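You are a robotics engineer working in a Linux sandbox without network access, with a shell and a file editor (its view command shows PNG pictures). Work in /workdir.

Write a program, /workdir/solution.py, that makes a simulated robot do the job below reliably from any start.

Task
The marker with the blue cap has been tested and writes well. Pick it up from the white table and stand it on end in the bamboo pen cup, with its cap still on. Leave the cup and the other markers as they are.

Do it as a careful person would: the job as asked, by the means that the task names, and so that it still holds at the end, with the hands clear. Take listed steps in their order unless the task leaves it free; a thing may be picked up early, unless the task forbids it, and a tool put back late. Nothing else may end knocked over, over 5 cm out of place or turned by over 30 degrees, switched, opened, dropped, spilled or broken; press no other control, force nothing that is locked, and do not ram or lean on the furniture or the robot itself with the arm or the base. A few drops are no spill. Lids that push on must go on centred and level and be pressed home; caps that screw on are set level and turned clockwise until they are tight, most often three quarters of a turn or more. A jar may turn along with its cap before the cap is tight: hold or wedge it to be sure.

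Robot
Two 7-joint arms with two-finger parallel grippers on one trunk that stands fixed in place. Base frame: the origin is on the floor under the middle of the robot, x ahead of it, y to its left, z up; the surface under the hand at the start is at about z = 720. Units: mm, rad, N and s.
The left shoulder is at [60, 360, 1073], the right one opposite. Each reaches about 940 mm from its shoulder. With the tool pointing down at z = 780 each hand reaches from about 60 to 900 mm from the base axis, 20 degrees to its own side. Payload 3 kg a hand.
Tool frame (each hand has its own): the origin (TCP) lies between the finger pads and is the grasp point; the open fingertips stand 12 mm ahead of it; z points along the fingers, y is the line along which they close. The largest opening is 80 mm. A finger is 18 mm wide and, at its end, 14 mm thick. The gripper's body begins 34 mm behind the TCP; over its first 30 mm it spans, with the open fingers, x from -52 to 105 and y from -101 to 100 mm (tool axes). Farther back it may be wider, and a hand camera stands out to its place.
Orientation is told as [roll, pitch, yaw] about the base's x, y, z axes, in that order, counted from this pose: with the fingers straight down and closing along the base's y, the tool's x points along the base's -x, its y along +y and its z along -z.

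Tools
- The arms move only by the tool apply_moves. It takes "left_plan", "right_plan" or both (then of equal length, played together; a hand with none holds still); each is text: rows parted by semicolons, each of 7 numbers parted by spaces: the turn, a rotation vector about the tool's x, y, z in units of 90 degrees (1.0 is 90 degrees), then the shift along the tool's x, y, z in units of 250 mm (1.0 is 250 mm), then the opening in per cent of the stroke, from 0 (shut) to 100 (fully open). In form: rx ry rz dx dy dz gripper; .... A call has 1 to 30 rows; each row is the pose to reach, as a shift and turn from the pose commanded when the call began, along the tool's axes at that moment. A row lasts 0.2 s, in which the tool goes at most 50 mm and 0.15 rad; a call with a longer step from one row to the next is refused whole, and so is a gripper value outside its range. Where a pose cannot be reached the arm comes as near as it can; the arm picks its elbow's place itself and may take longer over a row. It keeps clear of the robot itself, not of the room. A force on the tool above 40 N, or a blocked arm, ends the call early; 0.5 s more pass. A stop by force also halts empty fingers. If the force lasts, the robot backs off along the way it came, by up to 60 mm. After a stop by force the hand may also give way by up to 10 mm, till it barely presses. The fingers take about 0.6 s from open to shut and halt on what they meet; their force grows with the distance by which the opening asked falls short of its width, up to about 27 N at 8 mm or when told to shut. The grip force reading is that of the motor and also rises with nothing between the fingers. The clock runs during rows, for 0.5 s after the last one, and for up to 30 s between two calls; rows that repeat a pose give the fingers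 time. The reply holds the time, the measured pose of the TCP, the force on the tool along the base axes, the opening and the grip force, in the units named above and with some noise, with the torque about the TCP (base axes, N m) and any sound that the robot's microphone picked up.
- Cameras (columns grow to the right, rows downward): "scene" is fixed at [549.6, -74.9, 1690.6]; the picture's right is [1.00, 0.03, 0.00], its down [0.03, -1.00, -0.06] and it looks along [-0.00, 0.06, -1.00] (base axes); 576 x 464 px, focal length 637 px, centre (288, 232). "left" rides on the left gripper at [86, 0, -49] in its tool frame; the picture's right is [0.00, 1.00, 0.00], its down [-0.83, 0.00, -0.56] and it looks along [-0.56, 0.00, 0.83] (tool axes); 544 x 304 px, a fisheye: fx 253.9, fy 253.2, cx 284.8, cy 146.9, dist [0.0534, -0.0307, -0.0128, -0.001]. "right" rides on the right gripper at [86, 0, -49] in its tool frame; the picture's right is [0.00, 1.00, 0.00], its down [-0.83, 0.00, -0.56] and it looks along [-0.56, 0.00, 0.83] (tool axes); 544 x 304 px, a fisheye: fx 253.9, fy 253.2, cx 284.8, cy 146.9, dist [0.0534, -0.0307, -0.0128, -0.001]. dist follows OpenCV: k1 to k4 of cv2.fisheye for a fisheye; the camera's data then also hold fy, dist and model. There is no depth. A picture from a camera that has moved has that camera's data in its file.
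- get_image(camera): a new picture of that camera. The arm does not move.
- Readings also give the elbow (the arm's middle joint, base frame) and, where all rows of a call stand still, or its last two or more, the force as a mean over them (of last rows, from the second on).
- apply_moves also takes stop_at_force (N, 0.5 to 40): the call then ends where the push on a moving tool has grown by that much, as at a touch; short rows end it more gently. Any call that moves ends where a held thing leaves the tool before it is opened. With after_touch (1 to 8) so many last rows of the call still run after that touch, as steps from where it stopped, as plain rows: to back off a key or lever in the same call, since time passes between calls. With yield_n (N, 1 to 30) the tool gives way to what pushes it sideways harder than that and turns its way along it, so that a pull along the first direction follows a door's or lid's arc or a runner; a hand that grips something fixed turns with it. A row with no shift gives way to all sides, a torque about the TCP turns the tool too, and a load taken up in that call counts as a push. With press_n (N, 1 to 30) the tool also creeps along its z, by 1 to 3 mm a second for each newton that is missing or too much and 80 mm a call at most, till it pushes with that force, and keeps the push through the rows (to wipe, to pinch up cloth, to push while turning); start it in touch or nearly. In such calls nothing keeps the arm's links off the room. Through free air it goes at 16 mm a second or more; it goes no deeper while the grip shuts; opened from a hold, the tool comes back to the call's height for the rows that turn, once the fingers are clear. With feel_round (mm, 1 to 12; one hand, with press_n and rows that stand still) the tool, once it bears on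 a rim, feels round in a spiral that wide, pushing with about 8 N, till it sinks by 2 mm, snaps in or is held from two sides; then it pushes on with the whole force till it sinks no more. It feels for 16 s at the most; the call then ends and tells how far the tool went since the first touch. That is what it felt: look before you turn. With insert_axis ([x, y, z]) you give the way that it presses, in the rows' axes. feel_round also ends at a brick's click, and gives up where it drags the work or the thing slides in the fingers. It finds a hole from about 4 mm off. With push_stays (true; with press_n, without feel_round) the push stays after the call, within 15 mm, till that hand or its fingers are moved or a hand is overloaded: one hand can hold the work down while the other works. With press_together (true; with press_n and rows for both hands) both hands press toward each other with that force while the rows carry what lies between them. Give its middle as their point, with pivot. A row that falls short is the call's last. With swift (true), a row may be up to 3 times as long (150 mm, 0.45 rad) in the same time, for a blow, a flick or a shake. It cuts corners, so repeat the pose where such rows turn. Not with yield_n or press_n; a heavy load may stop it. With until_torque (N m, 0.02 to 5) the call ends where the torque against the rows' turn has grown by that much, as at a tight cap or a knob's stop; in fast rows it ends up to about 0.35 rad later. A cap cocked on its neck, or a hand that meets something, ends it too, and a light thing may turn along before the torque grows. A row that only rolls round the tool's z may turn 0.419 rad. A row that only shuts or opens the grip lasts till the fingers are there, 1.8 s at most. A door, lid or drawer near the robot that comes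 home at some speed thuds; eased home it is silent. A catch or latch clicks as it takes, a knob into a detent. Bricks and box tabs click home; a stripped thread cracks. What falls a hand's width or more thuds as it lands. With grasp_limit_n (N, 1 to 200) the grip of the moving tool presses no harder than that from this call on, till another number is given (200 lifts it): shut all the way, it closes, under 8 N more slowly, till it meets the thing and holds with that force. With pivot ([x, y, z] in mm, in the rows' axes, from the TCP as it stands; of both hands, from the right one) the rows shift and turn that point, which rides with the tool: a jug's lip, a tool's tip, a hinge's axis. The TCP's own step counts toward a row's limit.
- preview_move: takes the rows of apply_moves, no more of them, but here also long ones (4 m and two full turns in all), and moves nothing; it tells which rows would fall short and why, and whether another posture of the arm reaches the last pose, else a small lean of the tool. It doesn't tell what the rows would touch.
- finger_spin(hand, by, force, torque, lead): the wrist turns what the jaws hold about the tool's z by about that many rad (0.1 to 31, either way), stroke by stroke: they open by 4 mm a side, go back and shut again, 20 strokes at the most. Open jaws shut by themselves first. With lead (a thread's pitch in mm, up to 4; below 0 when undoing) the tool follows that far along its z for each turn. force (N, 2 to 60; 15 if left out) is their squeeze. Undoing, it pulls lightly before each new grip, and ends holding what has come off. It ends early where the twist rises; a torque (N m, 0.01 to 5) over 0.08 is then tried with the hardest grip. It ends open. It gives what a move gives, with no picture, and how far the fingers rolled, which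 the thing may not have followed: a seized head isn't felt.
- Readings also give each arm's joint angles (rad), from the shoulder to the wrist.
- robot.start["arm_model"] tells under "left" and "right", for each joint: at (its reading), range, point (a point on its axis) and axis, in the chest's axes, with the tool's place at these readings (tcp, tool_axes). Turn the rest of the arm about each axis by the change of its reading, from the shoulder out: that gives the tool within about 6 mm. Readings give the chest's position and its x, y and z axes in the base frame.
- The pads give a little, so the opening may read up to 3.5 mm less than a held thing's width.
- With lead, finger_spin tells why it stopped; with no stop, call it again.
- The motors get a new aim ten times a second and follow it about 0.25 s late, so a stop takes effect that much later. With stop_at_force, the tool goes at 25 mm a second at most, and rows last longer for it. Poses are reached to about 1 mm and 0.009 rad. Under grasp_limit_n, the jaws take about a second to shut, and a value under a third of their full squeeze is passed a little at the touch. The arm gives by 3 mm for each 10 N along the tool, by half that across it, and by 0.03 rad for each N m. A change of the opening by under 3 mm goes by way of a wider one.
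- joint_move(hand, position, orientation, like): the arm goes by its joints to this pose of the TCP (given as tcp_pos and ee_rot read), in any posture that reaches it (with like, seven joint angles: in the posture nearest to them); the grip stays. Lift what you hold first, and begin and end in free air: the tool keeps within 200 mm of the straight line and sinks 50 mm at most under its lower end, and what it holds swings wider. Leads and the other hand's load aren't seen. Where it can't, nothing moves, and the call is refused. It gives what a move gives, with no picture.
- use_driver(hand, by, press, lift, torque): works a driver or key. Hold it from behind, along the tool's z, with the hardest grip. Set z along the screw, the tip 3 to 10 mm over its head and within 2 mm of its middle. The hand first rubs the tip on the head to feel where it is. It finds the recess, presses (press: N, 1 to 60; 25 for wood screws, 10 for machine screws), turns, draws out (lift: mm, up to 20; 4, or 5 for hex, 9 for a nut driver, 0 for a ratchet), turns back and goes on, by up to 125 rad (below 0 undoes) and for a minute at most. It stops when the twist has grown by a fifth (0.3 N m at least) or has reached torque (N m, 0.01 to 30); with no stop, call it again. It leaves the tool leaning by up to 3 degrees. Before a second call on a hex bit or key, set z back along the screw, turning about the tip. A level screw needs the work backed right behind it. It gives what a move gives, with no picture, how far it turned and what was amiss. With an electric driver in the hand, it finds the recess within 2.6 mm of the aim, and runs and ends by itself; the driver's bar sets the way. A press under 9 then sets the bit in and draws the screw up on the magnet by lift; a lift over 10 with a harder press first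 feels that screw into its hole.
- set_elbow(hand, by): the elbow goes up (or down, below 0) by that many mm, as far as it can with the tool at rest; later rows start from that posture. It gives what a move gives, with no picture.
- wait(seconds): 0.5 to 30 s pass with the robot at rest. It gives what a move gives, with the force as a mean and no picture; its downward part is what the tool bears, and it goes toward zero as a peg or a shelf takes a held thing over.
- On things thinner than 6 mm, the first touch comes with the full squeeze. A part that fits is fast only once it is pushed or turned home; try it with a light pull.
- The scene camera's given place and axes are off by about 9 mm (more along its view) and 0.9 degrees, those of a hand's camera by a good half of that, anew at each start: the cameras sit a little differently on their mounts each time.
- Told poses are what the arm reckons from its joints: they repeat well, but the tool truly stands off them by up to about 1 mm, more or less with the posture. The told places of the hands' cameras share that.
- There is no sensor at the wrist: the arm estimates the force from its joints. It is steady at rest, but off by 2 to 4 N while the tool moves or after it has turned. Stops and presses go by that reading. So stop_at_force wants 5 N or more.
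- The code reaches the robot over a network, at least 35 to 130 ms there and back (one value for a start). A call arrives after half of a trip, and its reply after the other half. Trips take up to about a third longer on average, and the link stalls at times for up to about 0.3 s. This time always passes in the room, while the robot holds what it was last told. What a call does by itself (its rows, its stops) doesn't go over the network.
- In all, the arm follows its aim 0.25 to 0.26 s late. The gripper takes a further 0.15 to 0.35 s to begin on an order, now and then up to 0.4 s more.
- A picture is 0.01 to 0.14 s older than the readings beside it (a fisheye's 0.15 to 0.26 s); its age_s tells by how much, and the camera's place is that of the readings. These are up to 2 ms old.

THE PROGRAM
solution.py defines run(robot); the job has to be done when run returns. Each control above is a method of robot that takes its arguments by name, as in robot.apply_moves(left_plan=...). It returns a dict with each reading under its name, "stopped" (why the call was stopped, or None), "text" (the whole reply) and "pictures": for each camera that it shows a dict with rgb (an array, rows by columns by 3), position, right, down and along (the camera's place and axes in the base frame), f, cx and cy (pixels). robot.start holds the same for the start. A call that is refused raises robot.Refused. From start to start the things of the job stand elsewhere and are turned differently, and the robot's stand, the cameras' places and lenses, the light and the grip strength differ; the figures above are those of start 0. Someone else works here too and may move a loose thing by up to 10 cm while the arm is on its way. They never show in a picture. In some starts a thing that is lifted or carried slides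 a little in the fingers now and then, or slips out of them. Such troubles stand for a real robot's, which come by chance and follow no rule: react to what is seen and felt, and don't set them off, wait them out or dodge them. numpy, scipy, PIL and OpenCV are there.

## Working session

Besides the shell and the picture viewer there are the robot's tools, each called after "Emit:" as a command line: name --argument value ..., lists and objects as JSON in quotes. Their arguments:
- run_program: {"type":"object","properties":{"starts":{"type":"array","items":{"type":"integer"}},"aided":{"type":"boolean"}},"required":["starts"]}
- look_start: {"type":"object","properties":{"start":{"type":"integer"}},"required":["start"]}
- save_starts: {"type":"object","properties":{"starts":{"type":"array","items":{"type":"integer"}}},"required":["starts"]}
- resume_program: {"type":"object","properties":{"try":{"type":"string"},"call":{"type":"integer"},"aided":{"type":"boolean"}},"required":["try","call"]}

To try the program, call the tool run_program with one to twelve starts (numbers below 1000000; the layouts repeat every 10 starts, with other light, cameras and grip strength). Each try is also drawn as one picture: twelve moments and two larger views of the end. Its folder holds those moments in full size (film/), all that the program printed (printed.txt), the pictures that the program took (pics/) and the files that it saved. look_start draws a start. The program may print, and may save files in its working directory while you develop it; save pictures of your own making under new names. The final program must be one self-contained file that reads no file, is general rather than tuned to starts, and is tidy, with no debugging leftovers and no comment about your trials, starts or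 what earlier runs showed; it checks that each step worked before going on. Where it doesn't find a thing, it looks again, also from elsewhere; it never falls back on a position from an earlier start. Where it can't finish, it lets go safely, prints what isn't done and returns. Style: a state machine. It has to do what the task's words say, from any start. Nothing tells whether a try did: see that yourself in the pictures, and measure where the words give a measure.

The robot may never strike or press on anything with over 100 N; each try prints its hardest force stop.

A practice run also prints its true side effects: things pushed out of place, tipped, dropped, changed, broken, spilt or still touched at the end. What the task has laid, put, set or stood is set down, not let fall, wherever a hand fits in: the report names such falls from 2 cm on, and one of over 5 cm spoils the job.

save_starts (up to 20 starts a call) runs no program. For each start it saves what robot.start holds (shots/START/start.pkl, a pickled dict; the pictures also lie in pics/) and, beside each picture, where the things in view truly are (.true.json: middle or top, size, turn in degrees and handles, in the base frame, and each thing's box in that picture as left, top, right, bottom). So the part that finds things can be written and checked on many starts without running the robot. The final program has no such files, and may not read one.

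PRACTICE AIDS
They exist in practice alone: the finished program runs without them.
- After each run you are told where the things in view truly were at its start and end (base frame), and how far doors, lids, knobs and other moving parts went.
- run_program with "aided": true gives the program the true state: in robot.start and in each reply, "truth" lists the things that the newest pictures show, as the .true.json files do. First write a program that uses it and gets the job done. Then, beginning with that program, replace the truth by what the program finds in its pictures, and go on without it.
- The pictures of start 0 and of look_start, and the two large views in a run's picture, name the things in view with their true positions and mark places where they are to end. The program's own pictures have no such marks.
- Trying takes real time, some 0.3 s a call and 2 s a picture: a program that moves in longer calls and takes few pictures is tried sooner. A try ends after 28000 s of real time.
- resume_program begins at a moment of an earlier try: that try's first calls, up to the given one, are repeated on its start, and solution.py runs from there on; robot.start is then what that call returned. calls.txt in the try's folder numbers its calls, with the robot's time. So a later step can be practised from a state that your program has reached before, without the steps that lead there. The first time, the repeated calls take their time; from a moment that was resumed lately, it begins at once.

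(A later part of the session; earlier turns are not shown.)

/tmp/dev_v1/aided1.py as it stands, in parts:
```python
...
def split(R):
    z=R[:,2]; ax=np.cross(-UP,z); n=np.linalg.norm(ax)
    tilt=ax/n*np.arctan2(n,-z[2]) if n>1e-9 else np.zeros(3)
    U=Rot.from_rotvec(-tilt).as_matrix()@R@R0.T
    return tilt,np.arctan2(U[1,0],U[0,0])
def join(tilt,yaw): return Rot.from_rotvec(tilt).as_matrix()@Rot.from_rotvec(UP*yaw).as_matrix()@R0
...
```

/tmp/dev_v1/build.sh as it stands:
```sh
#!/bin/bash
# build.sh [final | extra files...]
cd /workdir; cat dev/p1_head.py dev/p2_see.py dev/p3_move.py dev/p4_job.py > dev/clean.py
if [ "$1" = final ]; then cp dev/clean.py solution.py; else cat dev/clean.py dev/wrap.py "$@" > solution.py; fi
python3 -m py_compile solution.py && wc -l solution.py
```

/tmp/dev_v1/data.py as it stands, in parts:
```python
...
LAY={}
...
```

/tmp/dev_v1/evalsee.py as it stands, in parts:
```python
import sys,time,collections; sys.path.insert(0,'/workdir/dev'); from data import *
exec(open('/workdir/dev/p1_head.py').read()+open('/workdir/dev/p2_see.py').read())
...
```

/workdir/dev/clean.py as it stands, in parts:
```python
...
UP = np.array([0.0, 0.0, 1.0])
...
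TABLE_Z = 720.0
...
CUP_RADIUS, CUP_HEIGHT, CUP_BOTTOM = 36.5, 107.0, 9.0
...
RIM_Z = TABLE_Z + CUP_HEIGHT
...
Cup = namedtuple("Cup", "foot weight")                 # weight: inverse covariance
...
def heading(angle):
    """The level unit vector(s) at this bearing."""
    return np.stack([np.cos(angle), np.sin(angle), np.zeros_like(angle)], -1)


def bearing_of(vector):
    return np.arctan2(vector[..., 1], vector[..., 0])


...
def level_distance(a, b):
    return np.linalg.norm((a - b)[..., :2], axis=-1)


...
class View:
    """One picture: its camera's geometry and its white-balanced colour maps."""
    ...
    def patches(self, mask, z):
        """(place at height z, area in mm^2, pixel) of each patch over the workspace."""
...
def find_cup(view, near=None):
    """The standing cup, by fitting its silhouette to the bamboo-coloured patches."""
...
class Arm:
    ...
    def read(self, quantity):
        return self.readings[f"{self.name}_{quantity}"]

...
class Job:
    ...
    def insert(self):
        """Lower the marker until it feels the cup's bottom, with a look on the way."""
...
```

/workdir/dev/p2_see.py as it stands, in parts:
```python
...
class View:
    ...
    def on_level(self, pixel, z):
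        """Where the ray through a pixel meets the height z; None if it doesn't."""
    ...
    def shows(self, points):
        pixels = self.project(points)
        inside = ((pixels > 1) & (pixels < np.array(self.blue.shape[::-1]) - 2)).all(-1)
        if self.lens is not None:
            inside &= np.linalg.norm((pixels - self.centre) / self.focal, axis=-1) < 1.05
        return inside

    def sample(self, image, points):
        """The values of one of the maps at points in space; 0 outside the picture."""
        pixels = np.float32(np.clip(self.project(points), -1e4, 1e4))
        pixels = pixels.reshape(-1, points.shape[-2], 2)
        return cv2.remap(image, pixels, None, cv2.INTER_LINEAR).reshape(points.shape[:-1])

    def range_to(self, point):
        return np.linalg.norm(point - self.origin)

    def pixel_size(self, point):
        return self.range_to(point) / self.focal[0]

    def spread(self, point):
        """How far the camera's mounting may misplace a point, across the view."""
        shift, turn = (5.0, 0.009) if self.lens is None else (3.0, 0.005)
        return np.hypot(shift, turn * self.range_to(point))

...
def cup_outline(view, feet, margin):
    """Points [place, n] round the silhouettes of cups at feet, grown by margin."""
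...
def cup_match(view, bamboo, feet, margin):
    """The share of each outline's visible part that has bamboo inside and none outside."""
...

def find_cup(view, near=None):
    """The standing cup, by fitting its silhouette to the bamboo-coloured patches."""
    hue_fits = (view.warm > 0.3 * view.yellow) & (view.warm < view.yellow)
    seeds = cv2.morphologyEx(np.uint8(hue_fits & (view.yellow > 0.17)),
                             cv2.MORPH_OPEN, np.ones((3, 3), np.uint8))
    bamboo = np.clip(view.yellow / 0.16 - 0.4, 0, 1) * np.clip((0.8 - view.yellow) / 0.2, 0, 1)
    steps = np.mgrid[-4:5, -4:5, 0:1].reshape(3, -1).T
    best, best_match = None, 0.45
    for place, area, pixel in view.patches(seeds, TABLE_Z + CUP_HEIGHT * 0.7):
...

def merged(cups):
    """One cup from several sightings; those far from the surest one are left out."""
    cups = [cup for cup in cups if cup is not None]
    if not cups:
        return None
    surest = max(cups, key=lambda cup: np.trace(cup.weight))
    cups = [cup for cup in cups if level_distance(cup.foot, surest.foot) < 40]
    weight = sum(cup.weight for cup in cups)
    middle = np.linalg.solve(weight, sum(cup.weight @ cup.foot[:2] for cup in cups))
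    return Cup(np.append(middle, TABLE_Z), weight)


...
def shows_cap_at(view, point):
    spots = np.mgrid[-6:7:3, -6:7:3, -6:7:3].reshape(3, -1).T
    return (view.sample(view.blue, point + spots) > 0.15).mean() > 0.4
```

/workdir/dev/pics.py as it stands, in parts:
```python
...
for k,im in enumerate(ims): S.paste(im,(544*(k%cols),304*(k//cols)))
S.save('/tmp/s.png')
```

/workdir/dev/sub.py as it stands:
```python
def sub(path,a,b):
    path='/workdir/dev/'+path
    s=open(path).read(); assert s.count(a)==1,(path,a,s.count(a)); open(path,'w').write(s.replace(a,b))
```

```bash
cd /workdir; cat dev/p4_job.py; cat dev/wrap.py; cat dev/fault_drop.py
```

```text
# ---------------------------------------------------------------- the job

class Job:
    """The state machine. Each state is a method that returns the next state, or None."""

    GRIPS = [Grip(by_cap, np.radians(lean)) for lean in (33, 40) for by_cap in (True, False)]
    VEERS = np.radians([0, 12, -12, 25, -25])
    PARKING = (440.0, 330.0)
    LOOKOUTS = [(420.0, 60.0), (680.0, 120.0), (640.0, 480.0), (300.0, 200.0)]
    MOST_VISITS, MOST_SETBACKS = 8, 12

    def __init__(self, robot):
        self.robot = robot
        self.readings = dict(robot.start)
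        self.arms = [Arm(robot, self.readings, "left", 1), Arm(robot, self.readings, "right", -1)]
        self.worker = self.watcher = None
        self.overview = self.marker = self.cup = self.wall = None
        self.grip = self.hold = self.veer = None
        self.picked_at = self.lifted_posture = None
        self.backdrop = self.watched_foot = None
        self.visits = Counter()             # of each state, since the last setback
        self.failures = Counter()           # of each (grip, arm)
        self.troubles = []

    def run(self):
        state = self.park
        while state is not None:
            self.visits[state] += 1
            if self.visits[state] > self.MOST_VISITS:
                state = self.setback(f"no progress in step '{state.__name__}'")
            try:
                state = state()
            except self.robot.Refused as refusal:
                state = self.report if state == self.give_up else self.setback(f"refused: {refusal}")

    # -- helpers

    def look(self, camera):
        return View(self.robot.get_image(camera=camera)["pictures"][camera])

    def setback(self, trouble, weight=1):
        """Note what went wrong, and start again with an empty hand."""
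        print("Setback:", trouble)
        self.troubles.append(trouble)
        self.failures[self.grip, self.worker] += weight
        self.visits.clear()
        if len(self.troubles) > self.MOST_SETBACKS:
            return self.give_up
        return self.lay_down if self.still_held() else self.park

    def still_held(self):
        self.readings.update(self.robot.wait(seconds=0.5))
        return self.worker is not None and self.worker.is_holding()

    def carry_along(self, poses, step=40.0):
        """Move the held marker; None if all went well, or else the state to go on with."""
        arrived = self.worker.go(poses, step)
        if not self.worker.is_holding() or not (arrived or self.still_held()):
            return self.setback("the marker slipped out of the fingers", weight=0)
        return None if arrived else self.setback("the hand with the marker did not arrive")

    def take_note(self, views):
        """Update the cup, the wall and the lying marker from these pictures."""
        self.cup = merged([self.cup, *(find_cup(view) for view in views)])
        if self.cup is not None and self.wall is None:
            walls = [wall for wall in (find_wall(view, self.cup) for view in views) if wall]
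            self.wall = min(walls, key=lambda w: w.distance - w.normal @ self.cup.foot, default=None)
        markers = [marker for marker in map(find_marker, views) if marker is not None]
        self.marker = min(markers, key=lambda marker: marker.spread, default=self.marker)

    def is_clear(self, poses, hold=None):
        """Where no wall was seen, nothing beyond the cup is taken to be free."""
        wall = self.wall or Wall(heading(0.0), 0.0)
        free = wall.normal @ self.cup.foot + CUP_RADIUS + 18
        return is_clear(poses, self.cup, Wall(wall.normal, max(wall.distance, free)), hold)

    def way(self, arm, before, goal, after, hold=None):
        """A route from the last of before (or from here) to goal that also allows after."""
        if self.is_clear([goal, *after]):
            for route in routes(before[-1] if before else arm.pose, goal):
                if self.is_clear(route, hold) and arm.reaches([*before, *route, *after]):
                    return route
        return None

    def way_to_cup(self, arm, before, hold):
        """(veer, route) for taking the held marker all the way into the cup; or None."""
        for veer in arm.side * self.VEERS:
            stage, *onward = stations(arm, self.cup, hold, veer)
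            route = self.way(arm, before, stage, onward, hold)
            if route:
                return veer, route
        return None

    def stations(self):
        return stations(self.worker, self.cup, self.hold, self.veer)

    def choose_veer(self):
        """Keep the hand's direction, or else take the nearest one that reaches into the cup."""
        for self.veer in sorted(self.VEERS, key=lambda veer: abs(veer - self.veer)):
            _, _, hover, mouth, bottom = self.stations()
            if (self.is_clear([hover, mouth, shifted(bottom, UP * 20)])
                    and self.worker.reaches([hover, mouth, bottom])):
                return True
        return False

    def send_home(self, arm, place=PARKING):
        """Raise the hand, then take it fingers down to a place high over the table."""
        goal = Pose(np.array([place[0], arm.side * place[1], TABLE_Z + 360]), FINGERS_DOWN)
        pose = arm.pose
        if pose.at[2] < CARRY_Z + 40:
            up = shifted(pose, UP * 45 - 20 * pose.axes[:, 2])
            back = shifted(up, -50 * pose.axes[:, 2])
            ways = [[up, at_height(over, max(z, over.at[2]))]
                    for z in (CARRY_Z + 50, CARRY_Z - 50) for over in (back, up)]
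            arm.go(next(filter(arm.reaches, ways), [up]))
        arm.asked_opening = STROKE
        turned = np.abs(np.subtract(arm.read("joint angles"), arm.home_joints))[[2, 4, 6]].max() > 0.6
        if not (turned and arm.swing_to(goal, arm.home_joints)):
            arm.go(next(filter(arm.reaches, routes(arm.pose, goal)), [arm.pose]))

    def post_watcher(self):
        """Bring the free hand's camera level with the cup, to see it from the side."""
        arm = self.watcher
        for bearing, distance, lean in ((65, 215, 40), (55, 240, 35), (45, 270, 30), (65, 330, 30)):
            bearing = -arm.side * np.radians(bearing)
            place = self.cup.foot - heading(bearing) * distance + [-25, 0, 215]
            route = self.way(arm, [], Pose(place, leaning(bearing, np.radians(lean))), [])
            if route and arm.go(route):
                return True
        return False

    def cup_has_stayed(self, view):
        cup = find_cup(view, self.watched_foot)
        return cup is not None and level_distance(cup.foot, self.watched_foot) < 8

    # -- states

    def park(self):
        """Open the hands and take them up and to the sides, where they hide nothing."""
        if self.worker is not None and self.worker.asked_opening == SHUT:
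            self.worker.set_fingers(OPEN_TO_RELEASE)
        for arm in sorted(self.arms, key=lambda arm: arm is self.worker):
            self.send_home(arm)
        return self.survey

    def survey(self):
        """Find the marker and the cup, if need be from other places as well."""
        self.marker = self.cup = None
        views = [self.look(camera) for camera in ("scene", "left", "right")]
        self.overview = views[0]
        self.take_note(views)
        lookouts = list(product(self.LOOKOUTS, self.arms))
        while self.marker is None or self.cup is None:
            if self.cup is not None and sum(shows_marker_in(view, self.cup) for view in views) > len(views) / 2:
                return self.finish
            if not lookouts:
                self.troubles.append(f"the {'cup' if self.marker else 'blue marker'} was not found")
                return self.give_up
            place, arm = lookouts.pop(0)
            self.send_home(arm, place)
            self.take_note([self.look(arm.name)])
            self.send_home(arm)
        return self.plan

    def plan(self):
        """Choose the hand and the grip with which the whole job is in reach, and set off."""
        def drawbacks(option):
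            grip, arm = option
            return (self.failures[option] // 2, is_crowded(self.overview, self.marker, grip),
                    self.GRIPS.index(grip), abs(level_distance(arm.shoulder, self.cup.foot) - EASY_REACH))

        for grip, arm in sorted(product(self.GRIPS, self.arms), key=drawbacks):
            grasp = grasp_pose(self.marker, grip)
            pick = [grasp, at_height(grasp, CARRY_Z)]
            route = self.way(arm, [], shifted(grasp, UP * HIGH_LOOK), pick)
            if route and self.way_to_cup(arm, route + pick, fresh_hold(grasp, grip)):
                self.grip, self.worker = grip, arm
                self.watcher = next(other for other in self.arms if other is not arm)
                arm.asked_opening = OPEN_TO_GRASP
                return self.approach if arm.go(route) else self.setback("the way to the marker is blocked", 2)
        self.troubles.append("no way was found from the marker to the cup")
        return self.give_up

    def approach(self):
        """Close in on the marker, looking before each step."""
        arm = self.worker
        self.marker = find_marker(self.look(arm.name))
        if self.marker is None:
            return self.setback("the marker is not where it was seen")
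        grasp = grasp_pose(self.marker, self.grip)
        over, low = at_height(grasp, arm.pose.at[2]), shifted(grasp, UP * LOW_LOOK)
        offset, twist = gap_between(arm.pose, over)
        if offset < 6 and twist < 0.08 and over.at[2] < low.at[2] + 10:
            return self.grasp
        if offset > 45 or twist > 0.3:
            return self.setback("the marker has been moved", 0)
        if not (self.is_clear([over, low, grasp]) and arm.reaches([over, low, grasp])):
            return self.setback("the marker cannot be reached with this grip", 2)
        if not arm.go([over]) or arm.feel_toward(low, 5.0):
            return self.setback("something is in the hand's way", 2)
        return self.approach

    def grasp(self):
        """Feel for the table, shut the fingers, and make sure that they have the marker."""
        arm = self.worker
        grasp = grasp_pose(self.marker, self.grip)
        if not arm.feel_toward(shifted(grasp, UP * 5), 5.0):
            arm.feel_toward(shifted(grasp, -UP * 8), 1.5)
        if arm.pose.at[2] > grasp.at[2] + 4:
            return self.setback("the hand came down on something", 2)
        arm.go([shifted(arm.pose, UP * 1.5)])
        self.hold, self.picked_at = fresh_hold(grasp, self.grip), arm.pose
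        arm.set_fingers(SHUT)
        gripped = abs(arm.read("opening") - 2 * MARKER_RADIUS) < 5
        if gripped and self.grip.by_cap:
            gripped = shows_cap_at(self.look(arm.name), arm.pose.at + arm.pose.axes @ self.hold.root)
        if not gripped:
            arm.set_fingers(OPEN_TO_GRASP)
            return self.setback("the fingers missed the marker")
        return self.lift

    def lift(self):
        mishap = self.carry_along([at_height(self.worker.pose, CARRY_Z)], 25.0)
        self.lifted_posture = list(self.worker.read("joint angles"))
        return mishap or self.carry

    def carry(self):
        """Swing the marker upright and bring it before the cup, above the rim."""
        views = [self.look(camera) for camera in ("scene", self.watcher.name)]
        self.cup = merged(find_cup(view, self.cup.foot) for view in views) or self.cup
        way = self.way_to_cup(self.worker, [], self.hold)
        if way is None:
            return self.setback("the cup is out of this hand's reach", 2)
        self.veer, route = way
        return self.carry_along(route) or self.stage

    def stage(self):
        """Measure the cup with both hands' cameras, then go on to the gate."""
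        arm, expected = self.worker, self.cup.foot
        self.cup = find_cup(self.look(arm.name), expected) or self.cup
        if level_distance(self.cup.foot, expected) > 45:
            return self.follow_cup
        if not self.post_watcher():
            return self.setback("the other hand cannot get a view of the cup", 2)
        own = find_cup(self.look(arm.name), expected)
        self.backdrop = self.look(self.watcher.name)
        watched = find_cup(self.backdrop, expected)
        if watched is None:
            return self.setback("the cup is not where it was seen")
        self.cup, self.watched_foot = merged([own, watched]), watched.foot
        if level_distance(self.cup.foot, expected) > 45:
            return self.follow_cup
        return self.carry_along([self.stations().gate]) or self.align

    def follow_cup(self):
        """The cup has been moved: make room, and carry the marker to its new place."""
        print("The cup has been moved.")
        self.send_home(self.watcher)
        return self.carry

    def align(self):
        """Bring the marker's lower end over the middle of the cup, as the watcher sees them."""
        arm = self.worker
        view = self.look(self.watcher.name)
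        if not self.still_held():
            return self.setback("the marker slipped out of the fingers", 0)
        if not self.cup_has_stayed(view):
            return self.follow_cup
        seen = find_tip(view, self.backdrop, arm.pose, self.hold) or self.hold
        if abs(seen.slant - self.hold.slant) > 0.1:
            self.hold = seen
        else:
            self.hold = self.hold._replace(root=self.hold.root + tip_in_tool(seen) - tip_in_tool(self.hold))
        if not self.choose_veer():
            return self.setback("the marker cannot be stood in the cup as it is held")
        hover = self.stations().hover
        distance, angle = gap_between(arm.pose, hover)
        if distance < 5 and angle < 0.05:
            return self.insert
        return self.carry_along([hover], 20.0) or self.align

    def insert(self):
        """Lower the marker until it feels the cup's bottom, with a look on the way."""
        arm = self.worker
        _, _, hover, mouth, bottom = self.stations()
        snagged = arm.feel_toward(mouth, 5.0)
        if not snagged and self.cup_has_stayed(self.look(self.watcher.name)) and self.still_held():
            if not arm.feel_toward(shifted(bottom, UP * 20), 5.0):
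                arm.feel_toward(at_height(bottom, RIM_Z + 4), 2.0)
            if arm.pose.at[2] < bottom.at[2] + 35:
                return self.release
        if not self.still_held():
            return self.setback("the marker slipped out of the fingers", 0)
        print("The marker did not go in freely.")
        return self.carry_along([at_height(arm.pose, hover.at[2])], 15.0) or self.align

    def release(self):
        """Open the fingers, and leave by the way that the hand came."""
        arm = self.worker
        stage, gate, _, mouth, _ = self.stations()
        arm.set_fingers(OPEN_TO_RELEASE)
        arm.go([at_height(arm.pose, mouth.at[2])], 8.0)
        arm.go([gate, stage], 25.0)
        return self.verify

    def verify(self):
        """Both hands' cameras must show the cup upright with the marker standing out of it."""
        for arm in self.arms:
            view = self.look(arm.name)
            cup = find_cup(view, self.cup.foot)
            if cup is None or not shows_marker_in(view, cup):
                return self.setback("the marker is not seen standing in the cup")
        return self.finish

    def lay_down(self):
        """Put the marker back where it was taken from, to take it afresh."""
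        arm = self.worker
        self.send_home(self.watcher)
        above = at_height(self.picked_at, CARRY_Z)
        route = self.way(arm, [], above, [self.picked_at], self.hold)
        if not (route and arm.go(route)) and self.still_held():
            arm.swing_to(above, self.lifted_posture)
        if self.still_held():
            arm.feel_toward(at_height(arm.pose, self.picked_at.at[2]), 5.0)
        arm.set_fingers(OPEN_TO_GRASP)
        return self.park

    def finish(self):
        print("The blue marker stands in the pen cup.")

    def give_up(self):
        """Let go safely and clear the table."""
        if self.still_held():
            self.lay_down()
        self.park()
        return self.report

    def report(self):
        print("Not done: the blue marker does not stand in the pen cup;", self.troubles[-1])


def run(robot):
    Job(robot).run()


# ======== development wrapper (not part of the final program)
import pickle as _pk, sys as _sys
class _Rec:
    def __init__(s, robot, hook=None):
        s._r=robot; s.start=robot.start; s.Refused=robot.Refused; s.log=[]; s.state='init'; s.hook=hook; s.job=None
        s.notes=open('notes.txt','w',buffering=1); s.last=robot.start
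    def __getattr__(s, name):
        f=getattr(s._r,name)
        def call(**kw):
            try: r=f(**kw)
            except s.Refused as e:
                print('   ',name,'REFUSED',e,file=s.notes); raise
            if name=='get_image':
                c=kw['camera']; j=s.job
                s.log.append(dict(tag=s.state,cam=c,pic=r['pictures'][c],truth=r.get('truth'),read={k:v for k,v in s.last.items() if k not in('pictures','truth','arm_model')},
                                  work=j.worker and j.worker.name,hold=j.hold and tuple(j.hold)))
                print('    picture',c,len(s.log)-1,file=s.notes)
            elif name=='preview_move':
                print('    preview',list(kw)[0],r['text'][:110],file=s.notes)
            else:
                s.last=r; h=kw.get('hand') or ([k[:-5] for k in kw if k.endswith('_plan')] or [s.job.worker.name])[0]
                tail=r['text'].split('chest axes')[-1].split('\n',1)[1:]
                print('   ',name,h,'t',r['time_s'],r[h+'_tcp_pos'],r[h+'_joint angles'],'F',r[h+'_ft_force'],'open',r[h+'_opening'],r[h+'_gripper_force'],(tail[0][:160].replace('\n',' | ') if tail else ''),file=s.notes)
            return r
        return call
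def run(robot):
    rec=_Rec(robot); job=Job(rec); rec.job=job; np.set_printoptions(precision=2,suppress=True,linewidth=250); trail=[]
    import builtins
    globals()['print']=lambda *a,file=None,**k: (builtins.print(*a,file=rec.notes) if file else (builtins.print('>>',*a,file=rec.notes), builtins.print(*a)))
    for n in 'park survey plan approach grasp lift carry stage follow_cup align insert release verify lay_down finish give_up'.split()+EXTRA_STATES:
        def mk(n,f):
            def g():
                rec.state=n; trail.append(n)
                print(n.upper(),'| marker',job.marker and (job.marker.cap[:2],round(float(np.degrees(job.marker.bearing)),1)),'cup',job.cup and job.cup.foot[:2],'wall',job.wall and round(job.wall.distance),
                      'grip',job.grip and (job.grip.by_cap,round(np.degrees(job.grip.lean))),'hold',job.hold and (job.hold.root,round(np.degrees(job.hold.slant),1),round(job.hold.length)),'veer',job.veer and round(np.degrees(job.veer)),file=rec.notes)
                inject(rec,job,n,trail)
                return f()
            g.__name__=n; return g
        setattr(job,n,mk(n,getattr(job,n)))
    try: job.run()
    finally:
        _pk.dump(rec.log,open('log.pkl','wb')); open('trail.txt','w').write(' '.join(trail))
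EXTRA_STATES=[]
def inject(rec,job,n,trail): pass

# ---- fault injection: the fingers lose the marker once, at a moment chosen by the start's light
def _seed(rec): return int(rec.start['pictures']['scene']['rgb'][::7,::7].sum())
def inject(rec,job,n,trail):
    if getattr(job,'_done',False): return
    rng=np.random.default_rng(_seed(rec)); where=WHERE[rng.integers(len(WHERE))]; share=rng.uniform(.1,1)
    arm=job.worker
    def drop():
        arm.set_fingers(30.); arm.set_fingers(SHUT); job._done=True
        print('INJECT drop',where,arm.pose.at.round())
    if n=='lift' and where=='lift':
        arm.go([shifted(arm.pose,UP*240*share)]); drop()
    if n=='carry' and where=='carry':
        job.veer,route=job.way_to_cup(arm,[],job.hold); arm.go(route[:int(share*8)+1]); drop()
    if n=='align' and where=='gate': drop()
    if n=='insert' and where=='hover': drop()
WHERE=['lift','carry','carry','carry','gate','hover']
```

```bash
cd /workdir; ls runs | tail -30; cat dev/pics.py dev/evalsee.py dev/data.py | head -80; cat > /tmp/a.py <<'E'
import sys,pickle; sys.path.insert(0,'/workdir/dev')
from clean import *
from PIL import Image
L=pickle.load(open('/workdir/runs/012_start36/log.pkl','rb'))
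for i in (22,23):
    e=L[i]; v=View(e['pic'])
    hue_fits = (v.warm > 0.3 * v.yellow) & (v.warm < v.yellow)
    seeds = cv2.morphologyEx(np.uint8(hue_fits & (v.yellow > 0.17)),cv2.MORPH_OPEN, np.ones((3, 3), np.uint8))
    bamboo = np.clip(v.yellow / 0.16 - 0.4, 0, 1) * np.clip((0.8 - v.yellow) / 0.2, 0, 1)
    print(i,e['tag'],e['cam'],find_cup(v),[(p.round(),round(a)) for p,a,_ in v.patches(seeds,795)])
    im=np.hstack([e['pic']['rgb'],np.dstack([seeds*255]*3),np.dstack([np.uint8(bamboo*255)]*3)])
    Image.fromarray(im).save(f'/tmp/c{i}.png')
Image.fromarray(np.vstack([np.array(Image.open(f'/tmp/c{i}.png')) for i in (22,23)])).save('/tmp/s.png')
E
python3 /tmp/a.py
```

```text
008_start101
008_start102
008_start103
008_start104
008_start105
008_start106
008_start107
008_start108
008_start109
008_start1234
008_start5677
009_start0
009_start1
009_start2
009_start3
010_start0
010_start5
010_start8
011_start4
011_start7
012_start30
012_start31
012_start32
012_start33
012_start34
012_start35
012_start36
012_start37
012_start38
012_start39
import sys,pickle,numpy as np
from PIL import Image, ImageDraw
# pics.py COLS run:idx,idx ...
cols=int(sys.argv[1]); ims=[]
for a in sys.argv[2:]:
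    r,idx=a.split(':'); L=pickle.load(open(f'/workdir/runs/{r}/log.pkl','rb'))
    for i in idx.split(','):
        e=L[int(i)]; x=e['pic']['rgb']; x=np.clip(x*(210/np.percentile(x,90)),0,255).astype(np.uint8)
        im=Image.fromarray(x); im.thumbnail((544,304)); ImageDraw.Draw(im).text((4,4),f"{r} {i} {e['tag']} {e['cam']}",fill=(255,0,0)); ims.append(im)
S=Image.new('RGB',(544*cols,304*((len(ims)+cols-1)//cols)))
for k,im in enumerate(ims): S.paste(im,(544*(k%cols),304*(k//cols)))
S.save('/tmp/s.png')
import sys,time,collections; sys.path.insert(0,'/workdir/dev'); from data import *
exec(open('/workdir/dev/p1_head.py').read()+open('/workdir/dev/p2_see.py').read())
np.set_printoptions(precision=1,suppress=True)
st=collections.defaultdict(lambda:collections.defaultdict(list)); tt=collections.Counter()
import itertools
for e in itertools.chain(shots(),runs()):
    t=time.time(); v=View(e['pic']); t1=time.time(); m=find_marker(v); t2=time.time(); c=find_cup(v); t3=time.time()
    tt['view']+=t1-t; tt['m']+=t2-t1; tt['c']+=t3-t2; tt['n']+=1
    k=(e['tag'],e['role']); S=st[k]; S['n'].append(1); cap=e['marker']-[55,0,0]
    lying=e['tag'] in('start','watch','pre','near')
    if lying and v.shows(np.array([cap-[17,0,0],cap+[125,0,0]])).all():
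        S['mv'].append(1)
        if m is None and e['tag'] in ('start','watch'): print('miss marker',e['name'],k,e['cam'],round((v.origin[2]-728)/v.range_to(cap),2))
    if m is not None:
        err=[*(m.cap-cap)[:2],np.degrees(m.bearing)]
        if lying and abs(err[2])<10 and np.hypot(*err[:2])<40: S['m'].append(err)
        elif e['tag'] not in ('lift','shut'): print('FALSE marker',e['name'],k,e['cam'],m)
    if c is not None:
        err=(c.foot-e['cup'])[:2]
        if np.hypot(*err)<40: S['c'].append([*err,np.sqrt(err@c.weight@err)])
        else: print('FALSE cup',e['name'],k,e['cam'],c.foot,e['cup'])
    elif k in(('start','scene'),('stage','work'),('end','work')) or e['role']=='watch': print('miss cup',e['name'],k)
    if e['tag']=='start':
        t=time.time(); w=find_wall(v,Cup(np.array([*e['cup'][:2],720.]),None)); tt['w']+=time.time()-t
        if w is not None: S['w'].append([(w.distance-w.normal[1]*e['cup'][1])/w.normal[0]-e['marker'][0]+534,np.degrees(bearing_of(w.normal))])
for k,S in st.items():
    f=lambda a: f"{len(a):3d} mean{np.mean(a,0)} sd{np.std(a,0)} max{np.abs(a).max(0)}" if a else '  0'
    print(k,len(S['n']),'| M',len(S['mv']),f(S['m']),'| C',f(S['c']), '| W '+f(S['w']) if S['w'] else '')
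print(tt)
import pickle, json, glob, numpy as np
def blue_of(things,ref):
    ms=[t for t in things if t['name']=='marker' and np.linalg.norm(np.array(t['centre'])-ref)<150]
    return min(ms,key=lambda t:np.linalg.norm(np.array(t['centre'])-ref)) if ms else None
LAY={}
for s in range(10):
    T=json.load(open(f'/workdir/shots/{s}/pics/000_scene.true.json'))['things']
    LAY[s]=(np.array(blue_of(T,[560,0,728])['centre']),np.array([t for t in T if t['name']=='pen cup'][0]['centre']))
def shots():
    for f in sorted(glob.glob('/workdir/shots/*/start.pkl'),key=lambda f:int(f.split('/')[-2])):
        s=int(f.split('/')[-2]); d=pickle.load(open(f,'rb'))
        for c,p in d['pictures'].items(): yield dict(name=f's{s}',tag='start',cam=c,pic=p,marker=LAY[s%10][0],cup=LAY[s%10][1],read=d,role=c if c=='scene' else 'hand')
def runs(pat='00[46]_*'):
    for f in sorted(glob.glob(f'/workdir/runs/{pat}/log.pkl')):
        s=int(f.split('/')[-2].split('start')[1]); L=pickle.load(open(f,'rb'))
        w=[e['cam'] for e in L if e['tag']=='near']
        if not w: continue
        for e in L: yield dict(e,name=f.split('/')[-2],marker=LAY[s%10][0],cup=LAY[s%10][1],role='scene' if e['cam']=='scene' else 'work' if e['cam']==w[0] else 'watch',work=w[0])
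22 stage left Cup(foot=array([821.80910466, -28.90581903, 720.        ]), weight=array([[0.06532713, 0.02951697],
       [0.02951697, 0.03005679]])) [(array([797.,  15., 795.]), 5975), (array([ 725., -282.,  795.]), 15143)]
23 align left None [(array([775., -71., 795.]), 15345)]
```

View /tmp/s.png

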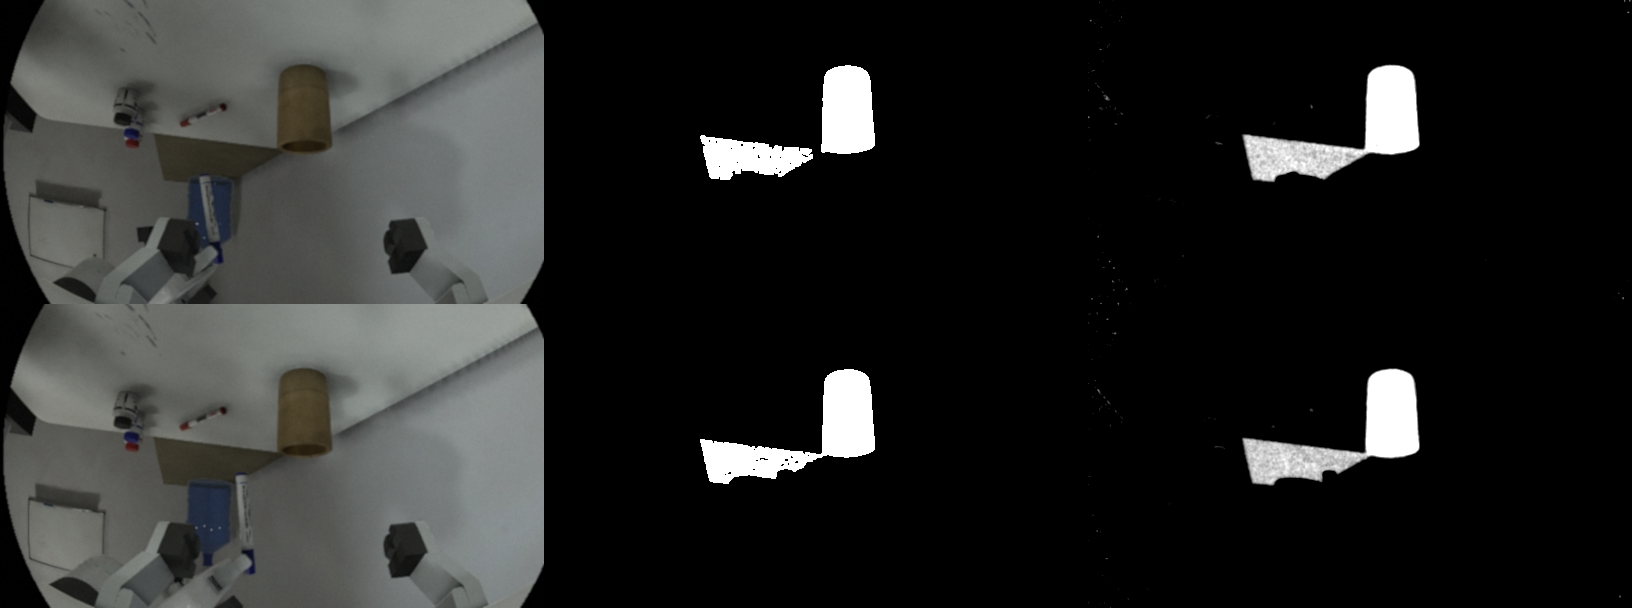

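```bash
cd /workdir/dev; cat > /tmp/e.py <<'E'
import sys; sys.path.insert(0,'/workdir/dev')
from sub import sub
old=open('p2_see.py').read()
a=old.index('def find_cup(view, near=None):'); b=old.index('def merged(cups):')
new='''def cup_guesses(view, mask):
    """For each sizeable patch, the places where a cup would have to stand to show there."""
    mask = cv2.morphologyEx(np.uint8(mask), cv2.MORPH_OPEN, np.ones((3, 3), np.uint8))
    for _, area, pixel in view.patches(mask, TABLE_Z + CUP_HEIGHT * 0.7):
        if area >= 500:
            places = [view.on_level(pixel, z) for z in np.linspace(TABLE_Z + 20, RIM_Z, 9)]
            yield np.array([[*place[:2], TABLE_Z] for place in places if place is not None])


def find_cup(view, near=None):
    """The standing cup, by fitting its silhouette to what is bamboo-coloured."""
    hue_fits = (view.warm > 0.3 * view.yellow) & (view.warm < view.yellow)
    bamboo = np.clip(view.yellow / 0.16 - 0.4, 0, 1) * np.clip((0.8 - view.yellow) / 0.2, 0, 1)
    guesses = [feet for least in (0.17, 0.28)
               for feet in cup_guesses(view, hue_fits & (view.yellow > least))]
    if near is not None:
        guesses.append(near[None])
    steps = np.mgrid[-4:5, -4:5, 0:1].reshape(3, -1).T
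    best, best_match = None, 0.45
    for feet in guesses:
        fine = max(1.5, 1.3 * view.pixel_size(feet[0] + UP * CUP_HEIGHT * 0.7))
        for step, margin in ((10, 7), (6, 5), (2.5, fine), (0.8, fine)):
            feet = feet[cup_match(view, bamboo, feet, margin).argmax()] + step * steps
        match = cup_match(view, bamboo, feet, fine)
        foot = feet[match.argmax()]
        if foot[0] < 330 or (near is not None and level_distance(foot, near) > 160):
            continue
        rind = cup_outline(view, foot[None], -5.0)
        rind = rind[view.shows(rind) & (view.sample(bamboo, rind) > 0.5)]
        is_bamboo = len(rind) and view.sample(np.float32(hue_fits), rind).mean() > 0.5
        if is_bamboo and match.max() > best_match:
            best, best_match = foot, match.max()
    if best is None:
        return None
    middle = best + UP * CUP_HEIGHT / 2
    along = heading(bearing_of(best - view.origin))[:2]
    steepness = max((view.origin[2] - middle[2]) / view.range_to(middle), 0.3)
    weight = np.eye(2) - (1 - steepness ** 2) * np.outer(along, along)
    return Cup(best, weight / view.spread(middle) ** 2)


'''
open('p2_see.py','w').write(old[:a]+new+old[b:])
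sub('p2_see.py','''    spots = np.mgrid[-6:7:3, -6:7:3, -6:7:3].reshape(3, -1).T
    return (view.sample(view.blue, point + spots) > 0.15).mean() > 0.4''','''    """Whether the picture shows the blue of the cap round this point."""
    spots = np.mgrid[-12:13:6, -12:13:6, -12:13:6].reshape(3, -1).T
    return (view.sample(view.blue, point + spots) > 0.15).mean() > 0.12''')
E
python3 /tmp/e.py; ./build.sh; python3 evalsee.py 2>&1 | tail -30
cat > /tmp/a.py <<'E'
import sys,pickle,glob,time; sys.path.insert(0,'/workdir/dev')
from clean import *
from data import LAY
np.set_printoptions(precision=1,suppress=True)
for f in sorted(glob.glob('/workdir/runs/012_*/log.pkl')):
    s=int(f.split('start')[1].split('/')[0]); L=pickle.load(open(f,'rb')); out=[]
    for i,e in enumerate(L):
        if e['tag'] in('stage','align','insert','verify') or e['cam']=='scene':
            v=View(e['pic']); t=time.time(); c=find_cup(v); 
            out.append(f"{i}:{'None' if c is None else round(level_distance(c.foot,LAY[s%10][1]))}")
    print(s,' '.join(out))
E
python3 /tmp/a.py
```

```text
916 solution.py
('start', 'hand') 40 | M 26  31 mean[ 0.8  0.5 -0.1] sd[4.6 3.9 0.5] max[11.6  7.7  1.2] | C  40 mean[ 0.6 -0.8  1.3] sd[4.6 5.7 0.7] max[10.4 14.8  2.9] | W  40 mean[958.3  -0.1] sd[7.8 0.5] max[972.5   1. ]
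('watch', 'scene') 14 | M 14  14 mean[-1.3 -2.   0.4] sd[11.5  8.9  0.5] max[20.8 17.3  1.6] | C  14 mean[-0.2 -0.6  1.1] sd[9.9 7.5 0.6] max[20.8 12.2  2. ] 
('watch', 'work') 14 | M 10  10 mean[ 1.3  1.7 -0.1] sd[4.2 4.  0.4] max[8.6 7.5 0.7] | C  14 mean[1.  1.2 0.9] sd[3.1 3.3 0.4] max[6.9 5.9 1.7] 
('watch', 'watch') 14 | M 13  13 mean[-2.7 -1.4  0.3] sd[6.  3.8 0.8] max[11.9  8.   1.5] | C  14 mean[-0.  -1.5  1.1] sd[4.  4.2 0.4] max[8.  7.6 2. ] 
('pre', 'scene') 14 | M 14   8 mean[-0.8 -1.   0.2] sd[11.8  8.3  0.7] max[20.6 17.   1.6] | C  14 mean[-0.2 -0.6  1.1] sd[10.   7.7  0.6] max[21.4 12.7  2.1] 
('pre', 'work') 14 | M 14  14 mean[-0.  -1.1 -0.1] sd[1.7 2.1 0.4] max[3.1 3.9 0.9] | C   0 
('pre', 'watch') 14 | M 13  13 mean[-2.7 -1.6  0.3] sd[6.  3.9 0.6] max[11.6  8.7  1.2] | C  14 mean[-0.2 -1.4  1.2] sd[4.3 4.7 0.4] max[8. 9. 2.] 
('near', 'work') 14 | M 14  14 mean[-0.5 -1.   0.2] sd[1.7 2.2 0.9] max[3.2 4.  3.2] | C   0 
('shut', 'work') 14 | M 0   0 | C   0 
('lift', 'scene') 14 | M 0   0 | C  14 mean[-0.2 -0.5  1.1] sd[9.9 7.7 0.6] max[21.2 12.2  2. ] 
('lift', 'work') 14 | M 0   0 | C   0 
('lift', 'watch') 14 | M 0   0 | C  14 mean[-0.4 -1.7  1.2] sd[4.3 4.8 0.4] max[8.  8.5 2.1] 
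('stage', 'scene') 14 | M 0   0 | C  14 mean[-0.2 -0.5  1.1] sd[10.1  7.5  0.5] max[21.5 11.9  2. ] 
('stage', 'work') 14 | M 0   0 | C   7 mean[-2.4  0.8  1.1] sd[3.8 3.7 0.5] max[6.2 7.2 1.8] 
('stage', 'watch') 14 | M 0   0 | C  14 mean[-0.4 -1.5  1.2] sd[4.3 4.5 0.4] max[8.2 8.4 2.1] 
('hover', 'scene') 14 | M 0   0 | C   3 mean[ 1.8 -4.5  1.5] sd[10.9  7.5  0.3] max[16.8 12.2  1.9] 
('hover', 'work') 14 | M 0   0 | C   0 
('hover', 'watch') 14 | M 0   0 | C  14 mean[ 0.  -0.5  1.1] sd[4.3 4.2 0.4] max[7.9 7.  1.9] 
('in', 'scene') 2 | M 0   0 | C   0 
('in', 'work') 14 | M 0   0 | C  11 mean[3.5 2.  1.5] sd[5.2 3.7 0.8] max[11.8 12.   3.7] 
('in', 'watch') 14 | M 0   0 | C  14 mean[ 0.  -0.7  1.1] sd[4.2 3.9 0.5] max[7.9 7.3 2. ] 
('down', 'scene') 2 | M 0   0 | C   0 
('down', 'work') 14 | M 0   0 | C  14 mean[-4.3 -0.8  1. ] sd[5.6 2.9 0.4] max[15.2  6.4  1.8] 
('down', 'watch') 14 | M 0   0 | C  14 mean[ 0.1 -1.1  1.1] sd[4.1 3.9 0.4] max[7.5 7.6 1.9] 
('open', 'work') 14 | M 0   0 | C  14 mean[-3.  -1.   1.1] sd[7.5 3.1 0.4] max[15.7  6.6  1.9] 
('open', 'watch') 2 | M 0   0 | C   2 mean[0.6 2.  1.2] sd[2.9 4.5 0.3] max[3.4 6.5 1.5] 
('end', 'scene') 14 | M 0   0 | C  14 mean[-0.1 -0.6  1.1] sd[9.9 7.6 0.6] max[21.3 12.1  2. ] 
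('end', 'work') 14 | M 0   0 | C  14 mean[2.8 0.7 1. ] sd[5.8 3.1 0.5] max[13.7  8.7  1.9] 
('end', 'watch') 14 | M 0   0 | C  14 mean[-0.1 -1.2  1.2] sd[4.2 4.2 0.5] max[8.4 7.6 2.2] 
Counter({'n': 416, 'c': 17.398805141448975, 'view': 4.3186681270599365, 'w': 3.2773423194885254, 'm': 2.3663699626922607})
30 0:6 6:7 8:8 9:8 10:9 11:10 12:10 13:10 14:7
31 0:14 6:14 12:14 18:14 20:8 21:8 22:16 23:14 24:14 29:14 31:8 32:8 33:13 34:16 35:13 36:14 37:7 38:15
32 0:0 6:1 8:4 9:5 10:13 11:13 12:13 13:13 14:1
33 0:23 6:23 8:24 14:23 16:10 17:10 18:8 19:9 20:8 21:8 22:8 23:9
34 0:6 6:6 11:None 13:20 14:16 15:10 16:6 17:6 18:9 19:7 20:9
35 0:5 6:5 8:5 14:5 16:9 17:9 18:1 19:2 20:1 21:2 22:4 23:10
36 0:12 6:13 8:4 9:4 10:4 11:6 12:13 18:12 20:2 21:2 22:6 23:6 24:13 26:2 27:2 28:4 29:5 30:5 31:6 32:6 33:3
37 0:5 6:5 8:16 9:26 10:5 11:5 12:5
38 0:18 6:18 8:18 14:18 16:3 17:2 18:6 19:5 20:6 21:5 22:4 23:3
39 0:7 6:8 8:7 13:71 15:74 16:74 17:70 18:71 19:70 20:70 21:70 22:71
```

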